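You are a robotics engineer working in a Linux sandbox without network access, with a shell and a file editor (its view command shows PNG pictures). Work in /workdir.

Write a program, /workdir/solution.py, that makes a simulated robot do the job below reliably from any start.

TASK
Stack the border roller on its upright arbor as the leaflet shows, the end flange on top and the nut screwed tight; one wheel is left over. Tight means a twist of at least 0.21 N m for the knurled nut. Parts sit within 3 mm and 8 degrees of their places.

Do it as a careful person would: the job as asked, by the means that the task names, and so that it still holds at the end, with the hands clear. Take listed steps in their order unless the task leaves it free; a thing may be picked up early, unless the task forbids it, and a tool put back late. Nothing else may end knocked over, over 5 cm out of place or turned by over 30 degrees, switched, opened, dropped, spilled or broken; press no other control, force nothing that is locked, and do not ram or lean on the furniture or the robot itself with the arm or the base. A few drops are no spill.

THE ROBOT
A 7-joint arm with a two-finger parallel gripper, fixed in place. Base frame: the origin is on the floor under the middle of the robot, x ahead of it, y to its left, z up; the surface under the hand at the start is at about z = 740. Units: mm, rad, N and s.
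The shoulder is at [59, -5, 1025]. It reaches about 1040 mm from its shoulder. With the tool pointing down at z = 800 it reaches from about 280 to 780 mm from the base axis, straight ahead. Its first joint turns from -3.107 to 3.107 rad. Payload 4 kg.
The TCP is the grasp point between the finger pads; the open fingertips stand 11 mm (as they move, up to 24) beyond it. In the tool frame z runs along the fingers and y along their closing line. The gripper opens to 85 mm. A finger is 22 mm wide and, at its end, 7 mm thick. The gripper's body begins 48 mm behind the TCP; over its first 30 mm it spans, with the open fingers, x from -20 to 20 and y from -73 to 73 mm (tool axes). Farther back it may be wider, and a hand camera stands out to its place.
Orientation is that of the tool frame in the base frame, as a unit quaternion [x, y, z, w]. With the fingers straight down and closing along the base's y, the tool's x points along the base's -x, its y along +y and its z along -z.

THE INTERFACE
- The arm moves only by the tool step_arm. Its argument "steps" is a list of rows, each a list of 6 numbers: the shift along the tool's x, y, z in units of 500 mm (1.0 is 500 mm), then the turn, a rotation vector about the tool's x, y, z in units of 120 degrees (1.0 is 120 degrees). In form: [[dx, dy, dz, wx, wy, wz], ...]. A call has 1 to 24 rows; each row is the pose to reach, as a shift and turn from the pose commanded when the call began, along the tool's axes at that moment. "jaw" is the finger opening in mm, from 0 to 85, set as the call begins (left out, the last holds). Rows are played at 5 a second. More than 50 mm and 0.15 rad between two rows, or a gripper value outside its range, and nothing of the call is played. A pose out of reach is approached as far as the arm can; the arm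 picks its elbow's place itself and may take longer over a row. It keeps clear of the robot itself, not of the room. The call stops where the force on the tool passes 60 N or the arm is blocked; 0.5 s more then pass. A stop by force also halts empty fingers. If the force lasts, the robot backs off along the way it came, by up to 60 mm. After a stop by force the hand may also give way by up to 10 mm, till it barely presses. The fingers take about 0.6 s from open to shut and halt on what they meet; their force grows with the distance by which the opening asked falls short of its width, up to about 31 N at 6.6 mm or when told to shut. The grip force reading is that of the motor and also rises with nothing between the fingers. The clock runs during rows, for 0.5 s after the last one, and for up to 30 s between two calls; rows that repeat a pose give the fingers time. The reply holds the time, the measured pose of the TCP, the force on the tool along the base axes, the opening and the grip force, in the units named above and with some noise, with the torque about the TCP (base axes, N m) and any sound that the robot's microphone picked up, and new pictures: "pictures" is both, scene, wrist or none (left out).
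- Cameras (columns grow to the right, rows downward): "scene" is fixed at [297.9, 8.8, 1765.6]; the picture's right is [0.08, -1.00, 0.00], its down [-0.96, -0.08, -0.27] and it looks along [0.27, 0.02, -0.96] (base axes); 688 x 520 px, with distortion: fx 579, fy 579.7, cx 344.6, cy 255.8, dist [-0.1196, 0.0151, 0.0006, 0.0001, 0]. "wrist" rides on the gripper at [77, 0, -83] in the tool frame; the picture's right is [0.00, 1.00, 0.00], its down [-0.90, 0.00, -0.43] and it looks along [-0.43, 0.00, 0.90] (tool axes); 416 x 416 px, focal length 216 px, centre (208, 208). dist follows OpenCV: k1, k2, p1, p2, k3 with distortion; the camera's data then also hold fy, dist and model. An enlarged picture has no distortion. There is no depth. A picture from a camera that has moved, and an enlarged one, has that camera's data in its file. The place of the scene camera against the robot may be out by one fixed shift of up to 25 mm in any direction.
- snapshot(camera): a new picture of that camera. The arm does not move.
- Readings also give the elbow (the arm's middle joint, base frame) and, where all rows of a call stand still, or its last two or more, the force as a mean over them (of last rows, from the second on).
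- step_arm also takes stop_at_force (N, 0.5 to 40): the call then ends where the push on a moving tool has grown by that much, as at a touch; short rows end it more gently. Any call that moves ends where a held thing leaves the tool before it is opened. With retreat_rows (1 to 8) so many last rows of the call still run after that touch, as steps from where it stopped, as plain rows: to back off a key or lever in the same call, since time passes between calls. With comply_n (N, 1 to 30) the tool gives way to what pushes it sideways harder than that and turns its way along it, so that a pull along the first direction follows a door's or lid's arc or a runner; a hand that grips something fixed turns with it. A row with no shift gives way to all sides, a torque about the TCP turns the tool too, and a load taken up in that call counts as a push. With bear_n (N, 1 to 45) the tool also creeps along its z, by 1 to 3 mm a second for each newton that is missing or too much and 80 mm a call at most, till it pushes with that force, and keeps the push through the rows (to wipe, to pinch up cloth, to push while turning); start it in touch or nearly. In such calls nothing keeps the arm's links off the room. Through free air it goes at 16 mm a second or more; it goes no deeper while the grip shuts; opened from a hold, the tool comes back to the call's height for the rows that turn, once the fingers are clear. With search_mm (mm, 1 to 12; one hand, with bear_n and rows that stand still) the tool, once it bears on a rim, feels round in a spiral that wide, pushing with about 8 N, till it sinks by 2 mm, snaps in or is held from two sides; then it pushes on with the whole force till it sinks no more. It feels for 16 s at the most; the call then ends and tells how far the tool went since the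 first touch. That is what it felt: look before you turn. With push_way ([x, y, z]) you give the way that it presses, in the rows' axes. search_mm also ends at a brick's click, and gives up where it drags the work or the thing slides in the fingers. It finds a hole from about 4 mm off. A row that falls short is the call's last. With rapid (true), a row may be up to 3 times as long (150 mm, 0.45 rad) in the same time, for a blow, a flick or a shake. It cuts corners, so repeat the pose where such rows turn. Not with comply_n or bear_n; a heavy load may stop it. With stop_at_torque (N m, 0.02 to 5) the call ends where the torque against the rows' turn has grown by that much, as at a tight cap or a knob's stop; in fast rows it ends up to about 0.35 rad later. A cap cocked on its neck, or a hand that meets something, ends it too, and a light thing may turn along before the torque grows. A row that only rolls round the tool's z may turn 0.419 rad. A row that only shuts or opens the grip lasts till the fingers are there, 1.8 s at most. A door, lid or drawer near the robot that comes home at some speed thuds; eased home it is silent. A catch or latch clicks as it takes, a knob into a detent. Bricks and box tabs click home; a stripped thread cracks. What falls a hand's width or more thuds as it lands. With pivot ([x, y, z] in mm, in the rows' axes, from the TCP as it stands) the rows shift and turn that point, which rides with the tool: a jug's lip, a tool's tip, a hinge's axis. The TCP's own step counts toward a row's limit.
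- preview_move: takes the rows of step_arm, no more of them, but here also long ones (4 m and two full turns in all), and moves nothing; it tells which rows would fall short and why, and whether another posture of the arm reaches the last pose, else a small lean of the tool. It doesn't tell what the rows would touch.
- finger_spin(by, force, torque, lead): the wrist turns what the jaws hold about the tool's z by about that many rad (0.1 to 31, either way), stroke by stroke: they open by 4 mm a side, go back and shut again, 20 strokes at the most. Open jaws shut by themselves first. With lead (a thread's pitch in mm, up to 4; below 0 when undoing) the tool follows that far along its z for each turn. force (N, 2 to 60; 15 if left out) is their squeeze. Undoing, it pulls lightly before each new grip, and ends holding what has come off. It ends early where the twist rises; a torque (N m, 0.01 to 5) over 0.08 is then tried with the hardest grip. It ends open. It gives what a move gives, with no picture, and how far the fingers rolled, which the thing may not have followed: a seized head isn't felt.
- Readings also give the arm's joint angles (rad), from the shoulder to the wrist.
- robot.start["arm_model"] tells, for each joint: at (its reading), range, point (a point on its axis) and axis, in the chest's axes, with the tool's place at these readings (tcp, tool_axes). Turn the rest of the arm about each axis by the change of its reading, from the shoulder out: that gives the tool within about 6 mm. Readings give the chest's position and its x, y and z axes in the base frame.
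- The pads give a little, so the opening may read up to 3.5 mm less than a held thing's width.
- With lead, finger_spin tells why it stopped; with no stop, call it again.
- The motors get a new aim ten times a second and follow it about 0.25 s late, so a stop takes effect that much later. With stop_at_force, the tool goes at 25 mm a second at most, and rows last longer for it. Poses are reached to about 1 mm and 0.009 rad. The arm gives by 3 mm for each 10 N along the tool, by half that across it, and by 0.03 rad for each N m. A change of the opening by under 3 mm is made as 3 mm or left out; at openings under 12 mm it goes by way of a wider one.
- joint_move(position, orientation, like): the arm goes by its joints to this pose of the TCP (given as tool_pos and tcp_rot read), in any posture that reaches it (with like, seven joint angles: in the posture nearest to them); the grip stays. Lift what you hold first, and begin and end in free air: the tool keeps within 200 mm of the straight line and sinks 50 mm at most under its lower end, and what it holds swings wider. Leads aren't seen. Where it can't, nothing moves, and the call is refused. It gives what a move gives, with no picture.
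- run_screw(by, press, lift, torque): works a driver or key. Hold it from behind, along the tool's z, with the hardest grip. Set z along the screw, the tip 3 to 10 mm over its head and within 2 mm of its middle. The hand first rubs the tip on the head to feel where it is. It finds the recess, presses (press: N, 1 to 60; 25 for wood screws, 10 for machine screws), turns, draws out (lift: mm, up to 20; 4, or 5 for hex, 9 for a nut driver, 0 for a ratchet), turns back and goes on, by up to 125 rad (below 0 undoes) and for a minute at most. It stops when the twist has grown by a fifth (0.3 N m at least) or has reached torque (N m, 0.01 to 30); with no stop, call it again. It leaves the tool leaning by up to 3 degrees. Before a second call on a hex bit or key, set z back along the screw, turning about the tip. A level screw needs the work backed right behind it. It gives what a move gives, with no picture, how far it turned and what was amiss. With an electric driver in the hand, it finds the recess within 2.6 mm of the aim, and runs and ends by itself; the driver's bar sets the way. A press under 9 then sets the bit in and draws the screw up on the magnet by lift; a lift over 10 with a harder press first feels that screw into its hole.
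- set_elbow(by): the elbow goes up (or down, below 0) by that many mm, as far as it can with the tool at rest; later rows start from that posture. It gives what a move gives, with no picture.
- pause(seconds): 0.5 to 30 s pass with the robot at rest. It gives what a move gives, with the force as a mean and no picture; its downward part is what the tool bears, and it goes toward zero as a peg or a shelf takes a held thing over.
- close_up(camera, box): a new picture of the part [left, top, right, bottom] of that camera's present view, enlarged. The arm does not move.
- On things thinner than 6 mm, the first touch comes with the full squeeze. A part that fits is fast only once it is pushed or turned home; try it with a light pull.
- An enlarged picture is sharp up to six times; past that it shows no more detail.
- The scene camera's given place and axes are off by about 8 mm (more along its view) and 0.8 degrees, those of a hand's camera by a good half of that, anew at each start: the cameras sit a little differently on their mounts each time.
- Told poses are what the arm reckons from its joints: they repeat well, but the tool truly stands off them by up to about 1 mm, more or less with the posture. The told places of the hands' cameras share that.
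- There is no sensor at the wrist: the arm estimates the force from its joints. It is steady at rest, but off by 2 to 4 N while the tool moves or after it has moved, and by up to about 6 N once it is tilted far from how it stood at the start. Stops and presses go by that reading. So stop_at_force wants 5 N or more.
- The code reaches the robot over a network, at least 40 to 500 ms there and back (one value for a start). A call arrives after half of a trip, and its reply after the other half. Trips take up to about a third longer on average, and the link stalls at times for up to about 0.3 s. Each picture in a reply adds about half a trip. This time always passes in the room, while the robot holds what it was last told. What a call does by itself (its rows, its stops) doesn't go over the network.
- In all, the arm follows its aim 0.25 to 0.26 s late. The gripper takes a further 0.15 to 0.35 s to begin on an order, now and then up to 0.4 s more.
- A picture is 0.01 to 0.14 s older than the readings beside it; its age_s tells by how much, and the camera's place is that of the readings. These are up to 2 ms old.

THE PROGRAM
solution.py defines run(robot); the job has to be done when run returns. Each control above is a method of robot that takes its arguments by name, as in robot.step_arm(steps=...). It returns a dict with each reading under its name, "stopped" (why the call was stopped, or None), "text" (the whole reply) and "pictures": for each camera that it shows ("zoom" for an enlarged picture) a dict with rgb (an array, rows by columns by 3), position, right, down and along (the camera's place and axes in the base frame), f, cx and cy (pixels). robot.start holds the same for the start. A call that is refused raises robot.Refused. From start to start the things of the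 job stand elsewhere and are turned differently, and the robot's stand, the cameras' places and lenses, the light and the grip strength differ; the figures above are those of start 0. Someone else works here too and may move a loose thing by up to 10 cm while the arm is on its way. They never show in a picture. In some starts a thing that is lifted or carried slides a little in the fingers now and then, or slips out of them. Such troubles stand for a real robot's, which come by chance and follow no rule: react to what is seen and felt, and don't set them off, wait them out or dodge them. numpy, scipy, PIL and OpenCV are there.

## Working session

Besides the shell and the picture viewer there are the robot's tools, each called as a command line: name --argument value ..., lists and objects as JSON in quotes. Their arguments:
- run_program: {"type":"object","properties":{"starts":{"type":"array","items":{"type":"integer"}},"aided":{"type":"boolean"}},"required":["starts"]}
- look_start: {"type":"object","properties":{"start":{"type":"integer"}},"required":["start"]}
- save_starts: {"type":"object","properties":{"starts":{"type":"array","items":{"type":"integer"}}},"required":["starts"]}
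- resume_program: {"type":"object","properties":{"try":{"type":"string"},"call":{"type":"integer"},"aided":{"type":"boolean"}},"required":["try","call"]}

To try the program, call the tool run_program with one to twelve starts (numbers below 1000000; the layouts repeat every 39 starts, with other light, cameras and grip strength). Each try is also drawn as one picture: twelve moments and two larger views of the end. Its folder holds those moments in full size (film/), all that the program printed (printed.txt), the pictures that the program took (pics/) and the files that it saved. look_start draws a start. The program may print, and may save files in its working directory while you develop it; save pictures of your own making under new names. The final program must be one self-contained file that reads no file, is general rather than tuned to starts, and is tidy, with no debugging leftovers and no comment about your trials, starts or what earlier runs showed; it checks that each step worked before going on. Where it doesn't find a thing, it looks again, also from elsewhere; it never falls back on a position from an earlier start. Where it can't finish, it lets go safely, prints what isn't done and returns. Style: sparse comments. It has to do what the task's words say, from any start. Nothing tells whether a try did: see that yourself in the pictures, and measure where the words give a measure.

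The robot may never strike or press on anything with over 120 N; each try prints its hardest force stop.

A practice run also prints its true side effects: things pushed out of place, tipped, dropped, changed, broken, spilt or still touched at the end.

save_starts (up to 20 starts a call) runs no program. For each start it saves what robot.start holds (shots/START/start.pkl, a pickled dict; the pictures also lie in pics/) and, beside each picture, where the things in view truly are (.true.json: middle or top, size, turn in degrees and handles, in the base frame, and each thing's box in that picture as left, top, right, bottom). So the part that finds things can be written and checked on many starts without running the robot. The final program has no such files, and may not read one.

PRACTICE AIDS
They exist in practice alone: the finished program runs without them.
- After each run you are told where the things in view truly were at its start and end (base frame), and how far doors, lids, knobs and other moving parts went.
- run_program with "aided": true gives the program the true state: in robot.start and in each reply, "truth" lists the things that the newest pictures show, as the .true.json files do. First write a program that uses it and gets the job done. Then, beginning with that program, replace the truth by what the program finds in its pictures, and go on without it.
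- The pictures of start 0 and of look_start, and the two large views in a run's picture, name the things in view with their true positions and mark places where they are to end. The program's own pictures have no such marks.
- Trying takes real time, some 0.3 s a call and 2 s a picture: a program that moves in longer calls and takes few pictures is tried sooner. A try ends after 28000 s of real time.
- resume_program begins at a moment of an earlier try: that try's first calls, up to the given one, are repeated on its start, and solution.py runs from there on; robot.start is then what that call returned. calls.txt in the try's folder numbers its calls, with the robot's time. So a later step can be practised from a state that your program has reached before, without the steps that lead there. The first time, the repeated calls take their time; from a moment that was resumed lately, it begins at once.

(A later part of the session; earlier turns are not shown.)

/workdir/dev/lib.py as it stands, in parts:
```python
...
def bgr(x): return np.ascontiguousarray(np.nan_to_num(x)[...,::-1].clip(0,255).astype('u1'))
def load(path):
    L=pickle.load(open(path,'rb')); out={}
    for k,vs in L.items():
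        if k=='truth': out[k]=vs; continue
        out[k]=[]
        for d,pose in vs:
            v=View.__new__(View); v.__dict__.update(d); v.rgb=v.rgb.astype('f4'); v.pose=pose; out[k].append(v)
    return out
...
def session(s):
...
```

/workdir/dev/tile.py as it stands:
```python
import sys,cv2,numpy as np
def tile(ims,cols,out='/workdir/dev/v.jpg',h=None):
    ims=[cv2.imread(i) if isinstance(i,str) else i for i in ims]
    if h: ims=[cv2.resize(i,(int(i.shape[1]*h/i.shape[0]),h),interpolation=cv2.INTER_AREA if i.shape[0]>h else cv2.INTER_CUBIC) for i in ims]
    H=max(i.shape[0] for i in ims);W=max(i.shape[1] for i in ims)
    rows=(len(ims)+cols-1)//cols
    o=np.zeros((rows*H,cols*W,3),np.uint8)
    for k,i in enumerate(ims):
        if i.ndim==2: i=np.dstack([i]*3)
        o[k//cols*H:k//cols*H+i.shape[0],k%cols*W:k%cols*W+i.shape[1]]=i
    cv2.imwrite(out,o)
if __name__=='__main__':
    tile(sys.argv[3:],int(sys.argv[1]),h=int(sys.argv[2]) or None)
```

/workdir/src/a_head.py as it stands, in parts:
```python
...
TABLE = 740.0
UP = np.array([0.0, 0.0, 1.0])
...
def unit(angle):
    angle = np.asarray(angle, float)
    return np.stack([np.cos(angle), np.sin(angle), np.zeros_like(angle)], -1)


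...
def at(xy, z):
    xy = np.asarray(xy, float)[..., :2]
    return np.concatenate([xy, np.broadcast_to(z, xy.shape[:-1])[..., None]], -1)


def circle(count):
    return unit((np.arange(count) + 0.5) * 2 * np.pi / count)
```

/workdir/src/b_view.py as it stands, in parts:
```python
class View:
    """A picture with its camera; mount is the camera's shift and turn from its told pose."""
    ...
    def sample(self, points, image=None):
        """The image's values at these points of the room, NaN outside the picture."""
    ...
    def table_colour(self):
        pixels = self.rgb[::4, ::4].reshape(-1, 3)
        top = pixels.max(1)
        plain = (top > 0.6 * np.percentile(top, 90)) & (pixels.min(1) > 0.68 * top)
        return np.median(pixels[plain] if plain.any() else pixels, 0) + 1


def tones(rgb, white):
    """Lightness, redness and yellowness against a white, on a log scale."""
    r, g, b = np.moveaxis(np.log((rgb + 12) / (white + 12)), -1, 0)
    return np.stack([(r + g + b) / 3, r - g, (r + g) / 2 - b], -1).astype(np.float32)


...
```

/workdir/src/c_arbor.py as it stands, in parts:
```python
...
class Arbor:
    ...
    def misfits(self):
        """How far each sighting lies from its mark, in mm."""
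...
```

View /workdir/start0/pics/000_scene.png

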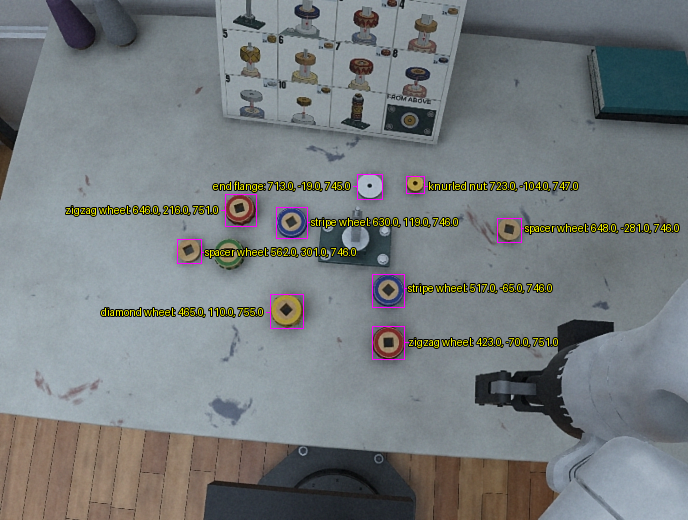

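```bash
cd /workdir && cat > dev/col.py <<'E'
from lib import *
import time
S={}
for s in (0,5,9,11,18,24,25,28):
    t=time.time()
    L,a=session(s); S[s]=L
    print('start',s,a.foot,np.degrees(a.yaw).round(2),a.mount[:3],np.degrees(a.offsets),np.abs(a.misfits()).mean().round(3),round(time.time()-t,1))
rows={}
for s,L in S.items():
  for t in L['truth']:
    n=t['name']
    if 'wheel' not in n and 'flange' not in n and 'nut' not in n: continue
    c=np.array(t['centre'],float); top=c+[0,0,t['size'][2]/2]
    for v in L['survey']:
        w=v.table_colour()
        pr=[np.nanmedian(tones(v.sample(top+circle(32)*r),w),0) if not np.isnan(v.sample(top+circle(32)*32)).any() else None for r in (2,13,21.5 if t['size'][0]>45 else 18 if t['size'][0]>40 else 9)]
        if pr[0] is None: continue
        rows.setdefault(n,[]).append(np.concatenate(pr))
for n,r in rows.items():
    r=np.array(r); print(n,len(r)); print('  min',r.min(0)); print('  med',np.median(r,0)); print('  max',r.max(0))
E
cd dev && python col.py
```

```text
start 0 [599.41  -1.56 740.03] 0.02 [-1.76  3.95 -1.13] [0.   0.05 0.03 0.   0.02 0.04 0.01] 0.077 1.2
start 5 [599.27 -51.56 739.97] -0.11 [-0.13  1.   -7.16] [ 0.   -0.01  0.05 -0.02  0.02 -0.01  0.  ] 0.057 1.0
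start 9 [ 424.22 -494.36  739.94] -45.01 [-0.74 -0.58 -4.17] [ 0.    0.    0.03  0.02 -0.02  0.01  0.  ] 0.099 1.0
start 11 [649.09 -50.45 739.51] 0.01 [-1.13  1.08 -2.43] [-0.    0.    0.07  0.03  0.04  0.06 -0.01] 0.069 1.0
start 18 [599.83  -1.31 740.38] -0.04 [ 4.23 -1.39  7.94] [ 0.   -0.02 -0.   -0.01 -0.07 -0.01 -0.02] 0.071 1.1
start 24 [700.27  48.83 739.63] -0.03 [ 0.71 -1.68  9.31] [-0.   -0.02  0.01  0.02  0.05 -0.04 -0.01] 0.063 1.0
start 25 [600.36  49.73 740.  ] 0.18 [4.95 0.02 4.22] [ 0.   -0.01 -0.05 -0.02 -0.   -0.02 -0.  ] 0.067 1.0
start 28 [600.61 -50.03 740.13] -0.06 [  2.91   3.13 -10.95] [-0.    0.05 -0.05 -0.15  0.08  0.3   0.  ] 0.039 1.1
stripe wheel 36
  min [-1.34 -0.02 -0.07 -0.26  0.01  0.   -0.71 -0.32 -0.82]
  med [-0.92  0.01  0.01 -0.04  0.16  0.33 -0.67 -0.25 -0.76]
  max [-0.35  0.19  0.35  0.03  0.18  0.37 -0.4  -0.01 -0.22]
zigzag wheel 32
  min [-1.57  0.   -0.   -0.15  0.14  0.3  -0.83  0.76  0.5 ]
  med [-1.31  0.11  0.12 -0.06  0.17  0.34 -0.73  0.95  0.54]
  max [-1.09  0.24  0.44  0.01  0.19  0.39 -0.7   0.99  0.59]
spacer wheel 36
  min [-1.39 -0.02 -0.03 -0.27  0.15  0.31 -0.25  0.15  0.29]
  med [-0.89  0.01  0.01 -0.08  0.18  0.35 -0.08  0.17  0.34]
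  max [-0.71  0.18  0.26 -0.01  0.21  0.42 -0.01  0.21  0.41]
diamond wheel 18
  min [-1.68  0.04  0.04 -0.15  0.15  0.31 -0.31  0.13  0.98]
  med [-1.49  0.18  0.29 -0.11  0.19  0.35 -0.25  0.15  1.05]
  max [-1.19  0.29  0.52 -0.04  0.21  0.4  -0.2   0.18  1.09]
end flange 16
  min [-1.48 -0.06 -0.13 -0.09 -0.03 -0.09 -0.1  -0.03 -0.09]
  med [-1.13 -0.03 -0.05  0.14 -0.02 -0.07  0.14 -0.02 -0.07]
  max [-0.79 -0.01 -0.01  0.3  -0.01 -0.04  0.31 -0.01 -0.04]
knurled nut 17
  min [-2.09  0.21  0.55 -0.73  0.14  0.7  -0.75  0.14  0.78]
  med [-1.51  0.28  0.88 -0.29  0.22  0.81 -0.32  0.23  0.85]
  max [-1.01  0.39  1.27  0.02  0.24  0.85  0.02  0.25  0.9 ]
dot wheel 16
  min [-1.44 -0.   -0.01 -0.11  0.15  0.33 -0.69 -0.55  0.15]
  med [-1.29  0.13  0.17 -0.07  0.17  0.35 -0.66 -0.51  0.19]
  max [-1.07  0.24  0.4  -0.04  0.18  0.36 -0.63 -0.32  0.28]
```

```bash
cd /workdir && python - <<'E'
import json,collections
for s in range(40):
    T=json.load(open(f'shots/{s}/pics/000_scene.true.json'))['things']
    c=collections.Counter(t['name'] for t in T)
    print(s,dict(c))
print(json.dumps(T[:2]))
E
```

```text
0 {'stripe wheel': 2, 'zigzag wheel': 2, 'spacer wheel': 2, 'diamond wheel': 1, 'end flange': 1, 'knurled nut': 1}
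1 {'stripe wheel': 2, 'zigzag wheel': 2, 'spacer wheel': 2, 'diamond wheel': 1, 'end flange': 1, 'knurled nut': 1}
2 {'stripe wheel': 2, 'zigzag wheel': 2, 'spacer wheel': 2, 'diamond wheel': 1, 'end flange': 1, 'knurled nut': 1}
3 {'stripe wheel': 2, 'zigzag wheel': 2, 'spacer wheel': 2, 'diamond wheel': 1, 'end flange': 1, 'knurled nut': 1}
4 {'stripe wheel': 2, 'zigzag wheel': 2, 'spacer wheel': 2, 'diamond wheel': 1, 'end flange': 1, 'knurled nut': 1, 'dot wheel': 1}
5 {'stripe wheel': 2, 'zigzag wheel': 2, 'spacer wheel': 2, 'diamond wheel': 1, 'end flange': 1, 'knurled nut': 1}
6 {'stripe wheel': 2, 'zigzag wheel': 2, 'spacer wheel': 2, 'diamond wheel': 1, 'end flange': 1, 'knurled nut': 1}
7 {'stripe wheel': 2, 'zigzag wheel': 2, 'spacer wheel': 2, 'diamond wheel': 1, 'end flange': 1, 'knurled nut': 1}
8 {'stripe wheel': 2, 'zigzag wheel': 2, 'spacer wheel': 2, 'diamond wheel': 1, 'end flange': 1, 'knurled nut': 1}
9 {'stripe wheel': 2, 'zigzag wheel': 2, 'spacer wheel': 2, 'diamond wheel': 1, 'end flange': 1, 'knurled nut': 1, 'dot wheel': 1}
10 {'stripe wheel': 2, 'zigzag wheel': 2, 'spacer wheel': 2, 'diamond wheel': 1, 'end flange': 1, 'knurled nut': 1}
11 {'stripe wheel': 2, 'zigzag wheel': 2, 'spacer wheel': 2, 'diamond wheel': 1, 'end flange': 1, 'knurled nut': 1}
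12 {'stripe wheel': 2, 'zigzag wheel': 2, 'spacer wheel': 2, 'diamond wheel': 1, 'end flange': 1, 'knurled nut': 1}
13 {'stripe wheel': 2, 'zigzag wheel': 2, 'spacer wheel': 2, 'diamond wheel': 1, 'end flange': 1, 'knurled nut': 1}
14 {'stripe wheel': 2, 'zigzag wheel': 2, 'spacer wheel': 2, 'diamond wheel': 1, 'end flange': 1, 'knurled nut': 1, 'dot wheel': 1}
15 {'stripe wheel': 2, 'zigzag wheel': 2, 'spacer wheel': 2, 'diamond wheel': 1, 'end flange': 1, 'knurled nut': 1}
16 {'stripe wheel': 2, 'zigzag wheel': 2, 'spacer wheel': 2, 'diamond wheel': 1, 'end flange': 1, 'knurled nut': 1}
17 {'stripe wheel': 2, 'zigzag wheel': 2, 'spacer wheel': 2, 'diamond wheel': 1, 'end flange': 1, 'knurled nut': 1}
18 {'stripe wheel': 2, 'zigzag wheel': 2, 'spacer wheel': 2, 'diamond wheel': 1, 'end flange': 1, 'knurled nut': 1}
19 {'stripe wheel': 2, 'zigzag wheel': 2, 'spacer wheel': 2, 'diamond wheel': 1, 'end flange': 1, 'knurled nut': 1}
20 {'stripe wheel': 2, 'zigzag wheel': 2, 'spacer wheel': 2, 'diamond wheel': 1, 'end flange': 1, 'knurled nut': 1, 'dot wheel': 1}
21 {'stripe wheel': 2, 'zigzag wheel': 2, 'spacer wheel': 2, 'diamond wheel': 1, 'end flange': 1, 'knurled nut': 1}
22 {'stripe wheel': 2, 'zigzag wheel': 2, 'spacer wheel': 2, 'diamond wheel': 1, 'end flange': 1, 'knurled nut': 1, 'dot wheel': 1}
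23 {'stripe wheel': 2, 'zigzag wheel': 2, 'spacer wheel': 2, 'diamond wheel': 1, 'end flange': 1, 'knurled nut': 1}
24 {'stripe wheel': 2, 'zigzag wheel': 2, 'spacer wheel': 2, 'diamond wheel': 1, 'end flange': 1, 'knurled nut': 1}
25 {'stripe wheel': 2, 'zigzag wheel': 2, 'spacer wheel': 2, 'diamond wheel': 1, 'end flange': 1, 'knurled nut': 1}
26 {'stripe wheel': 2, 'zigzag wheel': 2, 'spacer wheel': 2, 'diamond wheel': 1, 'end flange': 1, 'knurled nut': 1, 'dot wheel': 1}
27 {'stripe wheel': 2, 'zigzag wheel': 2, 'spacer wheel': 2, 'diamond wheel': 1, 'end flange': 1, 'knurled nut': 1}
28 {'stripe wheel': 2, 'zigzag wheel': 2, 'spacer wheel': 2, 'diamond wheel': 1, 'end flange': 1, 'knurled nut': 1}
29 {'stripe wheel': 2, 'zigzag wheel': 2, 'spacer wheel': 2, 'diamond wheel': 1, 'end flange': 1, 'knurled nut': 1}
30 {'stripe wheel': 2, 'zigzag wheel': 2, 'spacer wheel': 2, 'diamond wheel': 1, 'end flange': 1, 'knurled nut': 1}
31 {'stripe wheel': 2, 'zigzag wheel': 2, 'spacer wheel': 2, 'diamond wheel': 1, 'end flange': 1, 'knurled nut': 1}
32 {'stripe wheel': 2, 'zigzag wheel': 2, 'spacer wheel': 2, 'diamond wheel': 1, 'end flange': 1, 'knurled nut': 1}
33 {'stripe wheel': 2, 'zigzag wheel': 2, 'spacer wheel': 2, 'diamond wheel': 1, 'end flange': 1, 'knurled nut': 1}
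34 {'stripe wheel': 2, 'zigzag wheel': 2, 'spacer wheel': 2, 'diamond wheel': 1, 'end flange': 1, 'knurled nut': 1}
35 {'stripe wheel': 2, 'zigzag wheel': 2, 'spacer wheel': 2, 'diamond wheel': 1, 'end flange': 1, 'knurled nut': 1}
36 {'stripe wheel': 2, 'zigzag wheel': 2, 'spacer wheel': 2, 'diamond wheel': 1, 'end flange': 1, 'knurled nut': 1}
37 {'stripe wheel': 2, 'zigzag wheel': 2, 'spacer wheel': 2, 'diamond wheel': 1, 'end flange': 1, 'knurled nut': 1}
38 {'stripe wheel': 2, 'zigzag wheel': 2, 'spacer wheel': 2, 'diamond wheel': 1, 'end flange': 1, 'knurled nut': 1}
39 {'stripe wheel': 2, 'zigzag wheel': 2, 'spacer wheel': 2, 'diamond wheel': 1, 'end flange': 1, 'knurled nut': 1}
[{"name": "stripe wheel", "centre": [517.0, -65.0, 746.0], "size": [56.0, 56.0, 13.0], "yaw": -41.0, "tilt": 0, "foot_top_z": [740.0, 753.0], "box": [388, 299, 419, 331]}, {"name": "zigzag wheel", "centre": [646.0, 216.0, 751.0], "size": [56.0, 56.0, 22.0], "yaw": 110.0, "tilt": 0, "foot_top_z": [740.0, 762.0], "box": [263, 194, 293, 224]}]
```

```bash
cd /workdir/dev && python - <<'E'
from lib import *
ims=[]
for s in (0,9,28):
    L,a=session(s)
    ims+= [bgr(L['full'][0].rgb),bgr(L['leaflet'][0].rgb),bgr(L['survey'][4].rgb)]
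    print([ (k,[v.rgb.shape for v in L[k]][:1]) for k in L if k!='truth'],[t for t in L['truth'] if 'leaf' in t['name']])
tile(ims,3,h=520)
E
```

```text
[('survey', [(416, 416, 3)]), ('full', [(416, 416, 3)]), ('plate', [(416, 416, 3)]), ('stud', [(416, 416, 3)]), ('leaflet', [(416, 416, 3)])] [{'name': 'leaflet', 'centre': [920.0, 61.0, 873.0], 'size': [420.0, 193.0, 265.0], 'yaw': -94.0, 'tilt': 0, 'foot_top_z': [740.0, 1005.0]}]
[('survey', [(416, 416, 3)]), ('full', [(416, 416, 3)]), ('plate', [(416, 416, 3)]), ('stud', [(416, 416, 3)]), ('leaflet', [(416, 416, 3)])] [{'name': 'leaflet', 'centre': [677.0, -664.0, 873.0], 'size': [420.0, 193.0, 265.0], 'yaw': -139.0, 'tilt': 0, 'foot_top_z': [740.0, 1005.0]}]
[('survey', [(416, 416, 3)]), ('full', [(416, 416, 3)]), ('plate', [(416, 416, 3)]), ('stud', [(416, 416, 3)]), ('leaflet', [(416, 416, 3)])] [{'name': 'leaflet', 'centre': [887.0, -117.0, 873.0], 'size': [420.0, 193.0, 265.0], 'yaw': -105.0, 'tilt': 0, 'foot_top_z': [740.0, 1005.0]}]
```

View /workdir/dev/v.jpg

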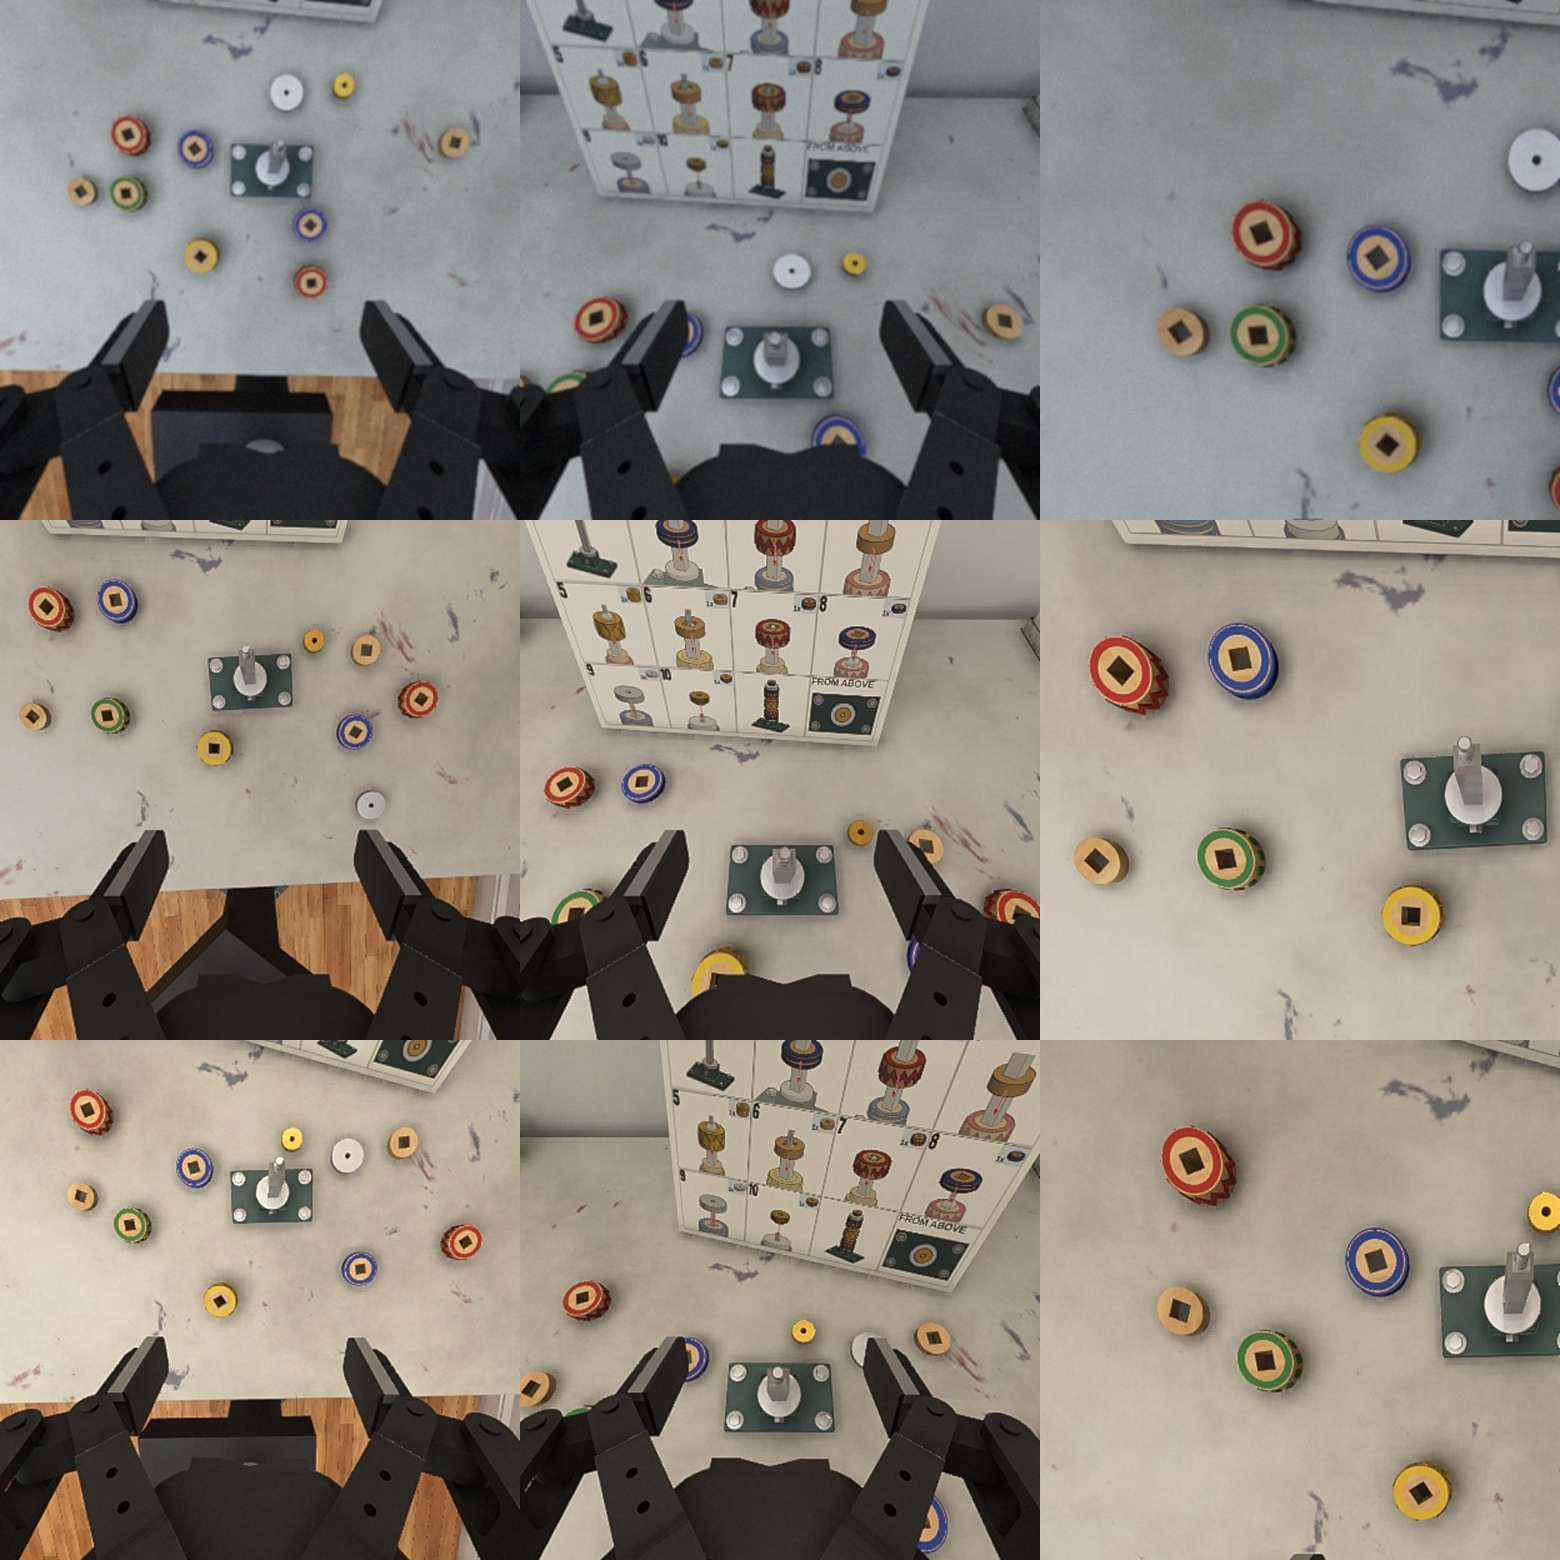

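```bash
cd /workdir/dev && cat > leaf.py <<'E'
from lib import *
import pickle,os
if not os.path.exists('sess.pkl'):
    S={}
    for s in (0,5,9,11,18,24,25,28):
        L,a=session(s); S[s]={k:([dict(v.__dict__,rgb=v.rgb.astype('u1')) for v in L[k]] if k!='truth' else L[k]) for k in L}; S[s]['arbor']=(a.foot,a.yaw,a.mount,a.offsets)
    pickle.dump(S,open('sess.pkl','wb'))
def mk(d):
    v=View.__new__(View); v.__dict__.update(d); v.rgb=v.rgb.astype('f4'); return v
S=pickle.load(open('sess.pkl','rb'))
for s in S:
    for k in ('survey','full','leaflet','plate','stud'): S[s][k]=[mk(d) for d in S[s][k]]
def board(t,front,lean_):
    c=np.array(t['centre'],float); az=np.radians(t['yaw']+90)
    o=at(c[:2],TABLE)-unit(az)*front
    U=unit(az-np.pi/2); V=unit(az)*np.sin(lean_)+UP*np.cos(lean_)
    u,v=np.meshgrid(np.arange(-230,230,.75),np.arange(320,-20,-.75))
    return o+u[...,None]*U+v[...,None]*V
if __name__=='__main__':
  ims=[]
  for s in (0,9,28,24):
    t=[t for t in S[s]['truth'] if 'leaf' in t['name']][0]
    for fr,le in ((96,27),(96,20)):
        ims.append(bgr(S[s]['leaflet'][0].sample(board(t,fr,np.radians(le)))))
  tile(ims,2)
E
python leaf.py
```

```text
(no output)
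```

View /workdir/dev/v.jpg

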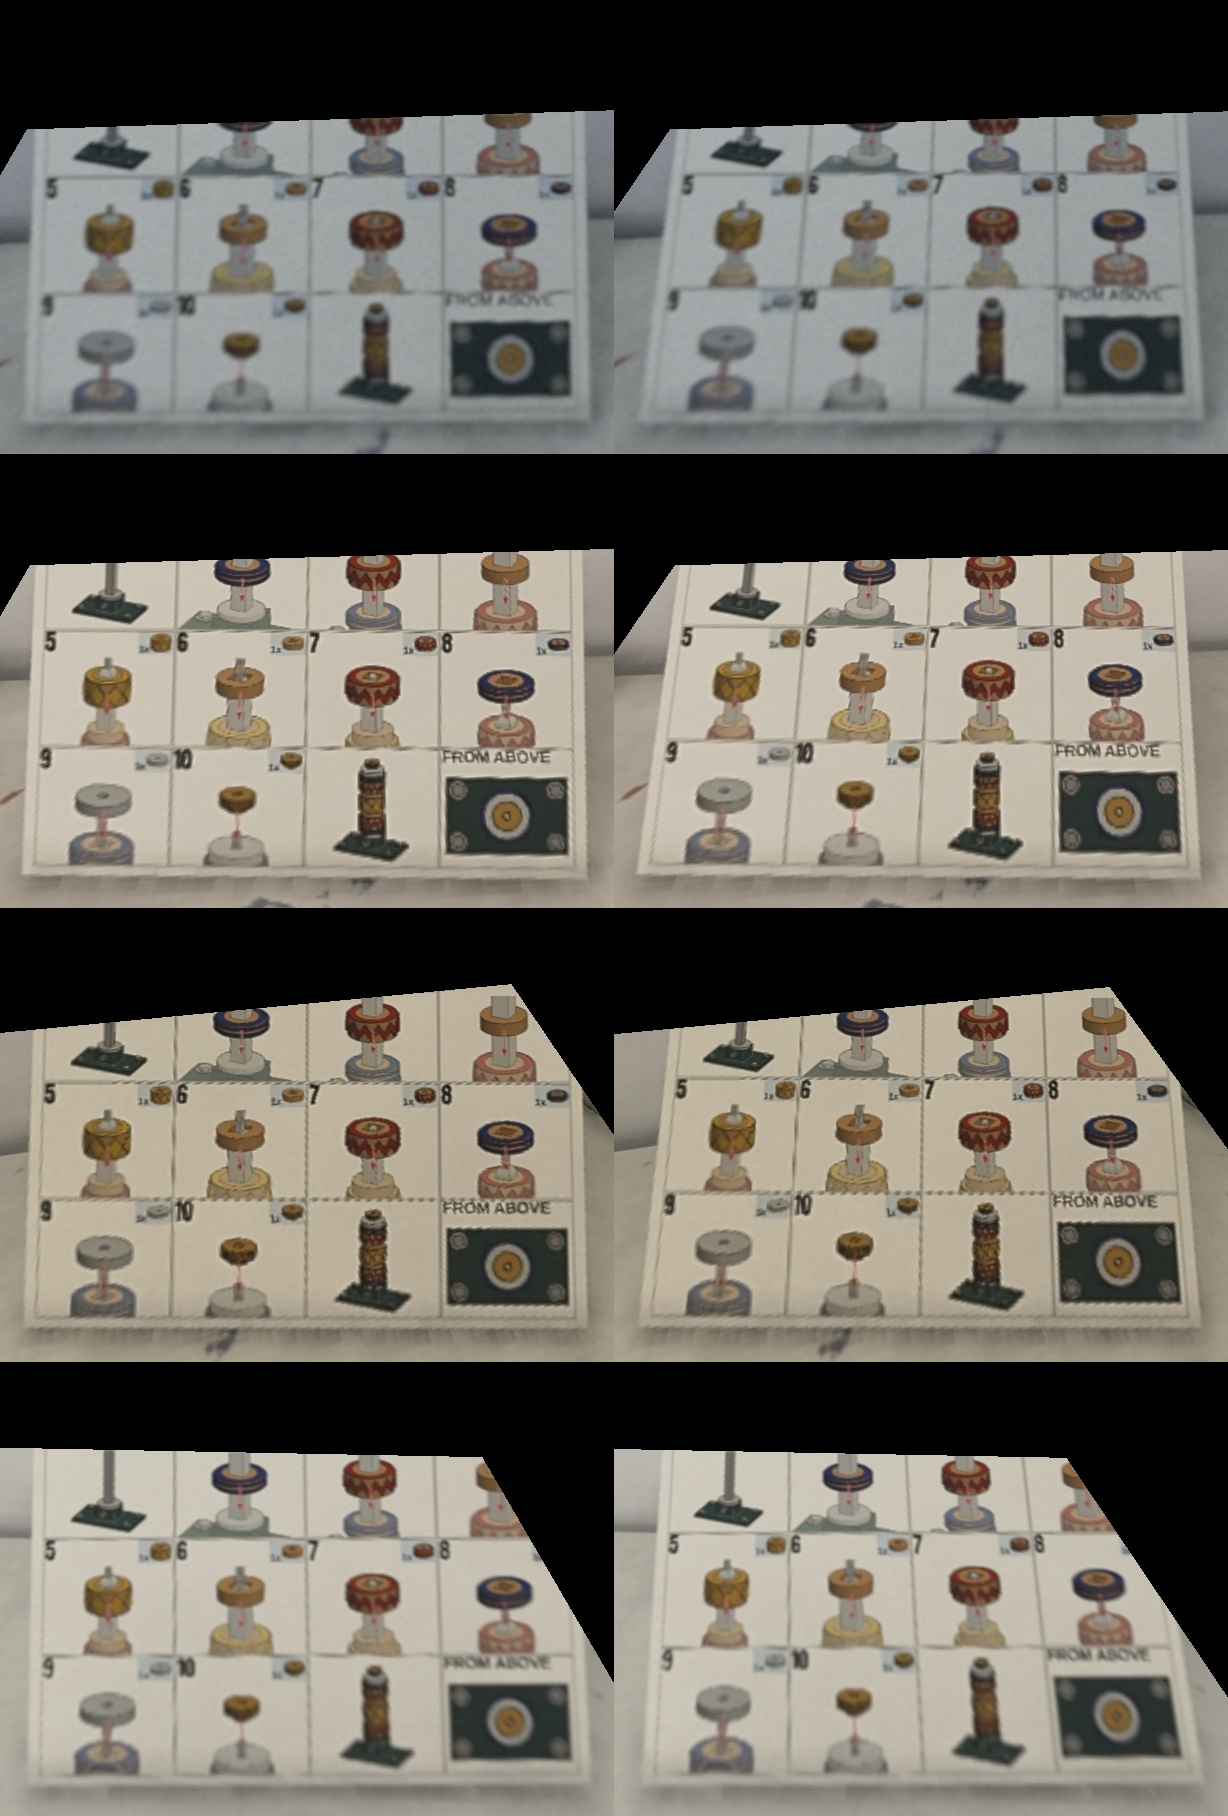

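```bash
cd /workdir/dev && ls ../runs/008_start28 ../runs/008_start28/pics | head -60; python - <<'E'
import pickle,glob
from lib import *
L=pickle.load(open('/workdir/runs/008_start28/log.pkl','rb'))
print(type(L),len(L))
try:
    for k in L: print(k, type(L[k]))
except Exception as e:
    for x in L[:3]: print(type(x), x.keys() if hasattr(x,'keys') else [type(y) for y in x])
fs=sorted(glob.glob('/workdir/runs/008_start28/pics/*.png'))
fs=[f for f in fs if 'scene' not in f]
print(len(fs))
tile(fs[-16:],4,h=400)
E
```

```text
../runs/008_start28:
calls.txt
film
film.png
log.pkl
pics
printed.txt
solution.py

../runs/008_start28/pics:
000_scene.json
000_scene.png
000_wrist.json
000_wrist.png
004_wrist.json
004_wrist.png
005_zoom.json
005_zoom.png
008_wrist.json
008_wrist.png
010_zoom.json
010_zoom.png
013_zoom.json
013_zoom.png
016_wrist.json
016_wrist.png
017_zoom.json
017_zoom.png
020_zoom.json
020_zoom.png
023_scene.json
023_scene.png
024_zoom.json
024_zoom.png
027_zoom.json
027_zoom.png
032_wrist.json
032_wrist.png
033_zoom.json
033_zoom.png
035_wrist.json
035_wrist.png
038_zoom.json
038_zoom.png
040_zoom.json
040_zoom.png
044_wrist.json
044_wrist.png
045_zoom.json
045_zoom.png
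048_zoom.json
048_zoom.png
051_scene.json
051_scene.png
052_zoom.json
052_zoom.png
055_zoom.json
055_zoom.png
059_wrist.json
059_wrist.png
<class 'list'> 33
<class 'dict'> dict_keys(['stopped', 'text', 'taken', 'truth', 'pictures', '_tool'])
<class 'dict'> dict_keys(['stopped', 'text', '3.44 times; it has an f, cx and cy of its own', 'truth', 'pictures', '_tool'])
<class 'dict'> dict_keys(['stopped', 'text', 'taken', 'truth', 'pictures', '_tool'])
31
```

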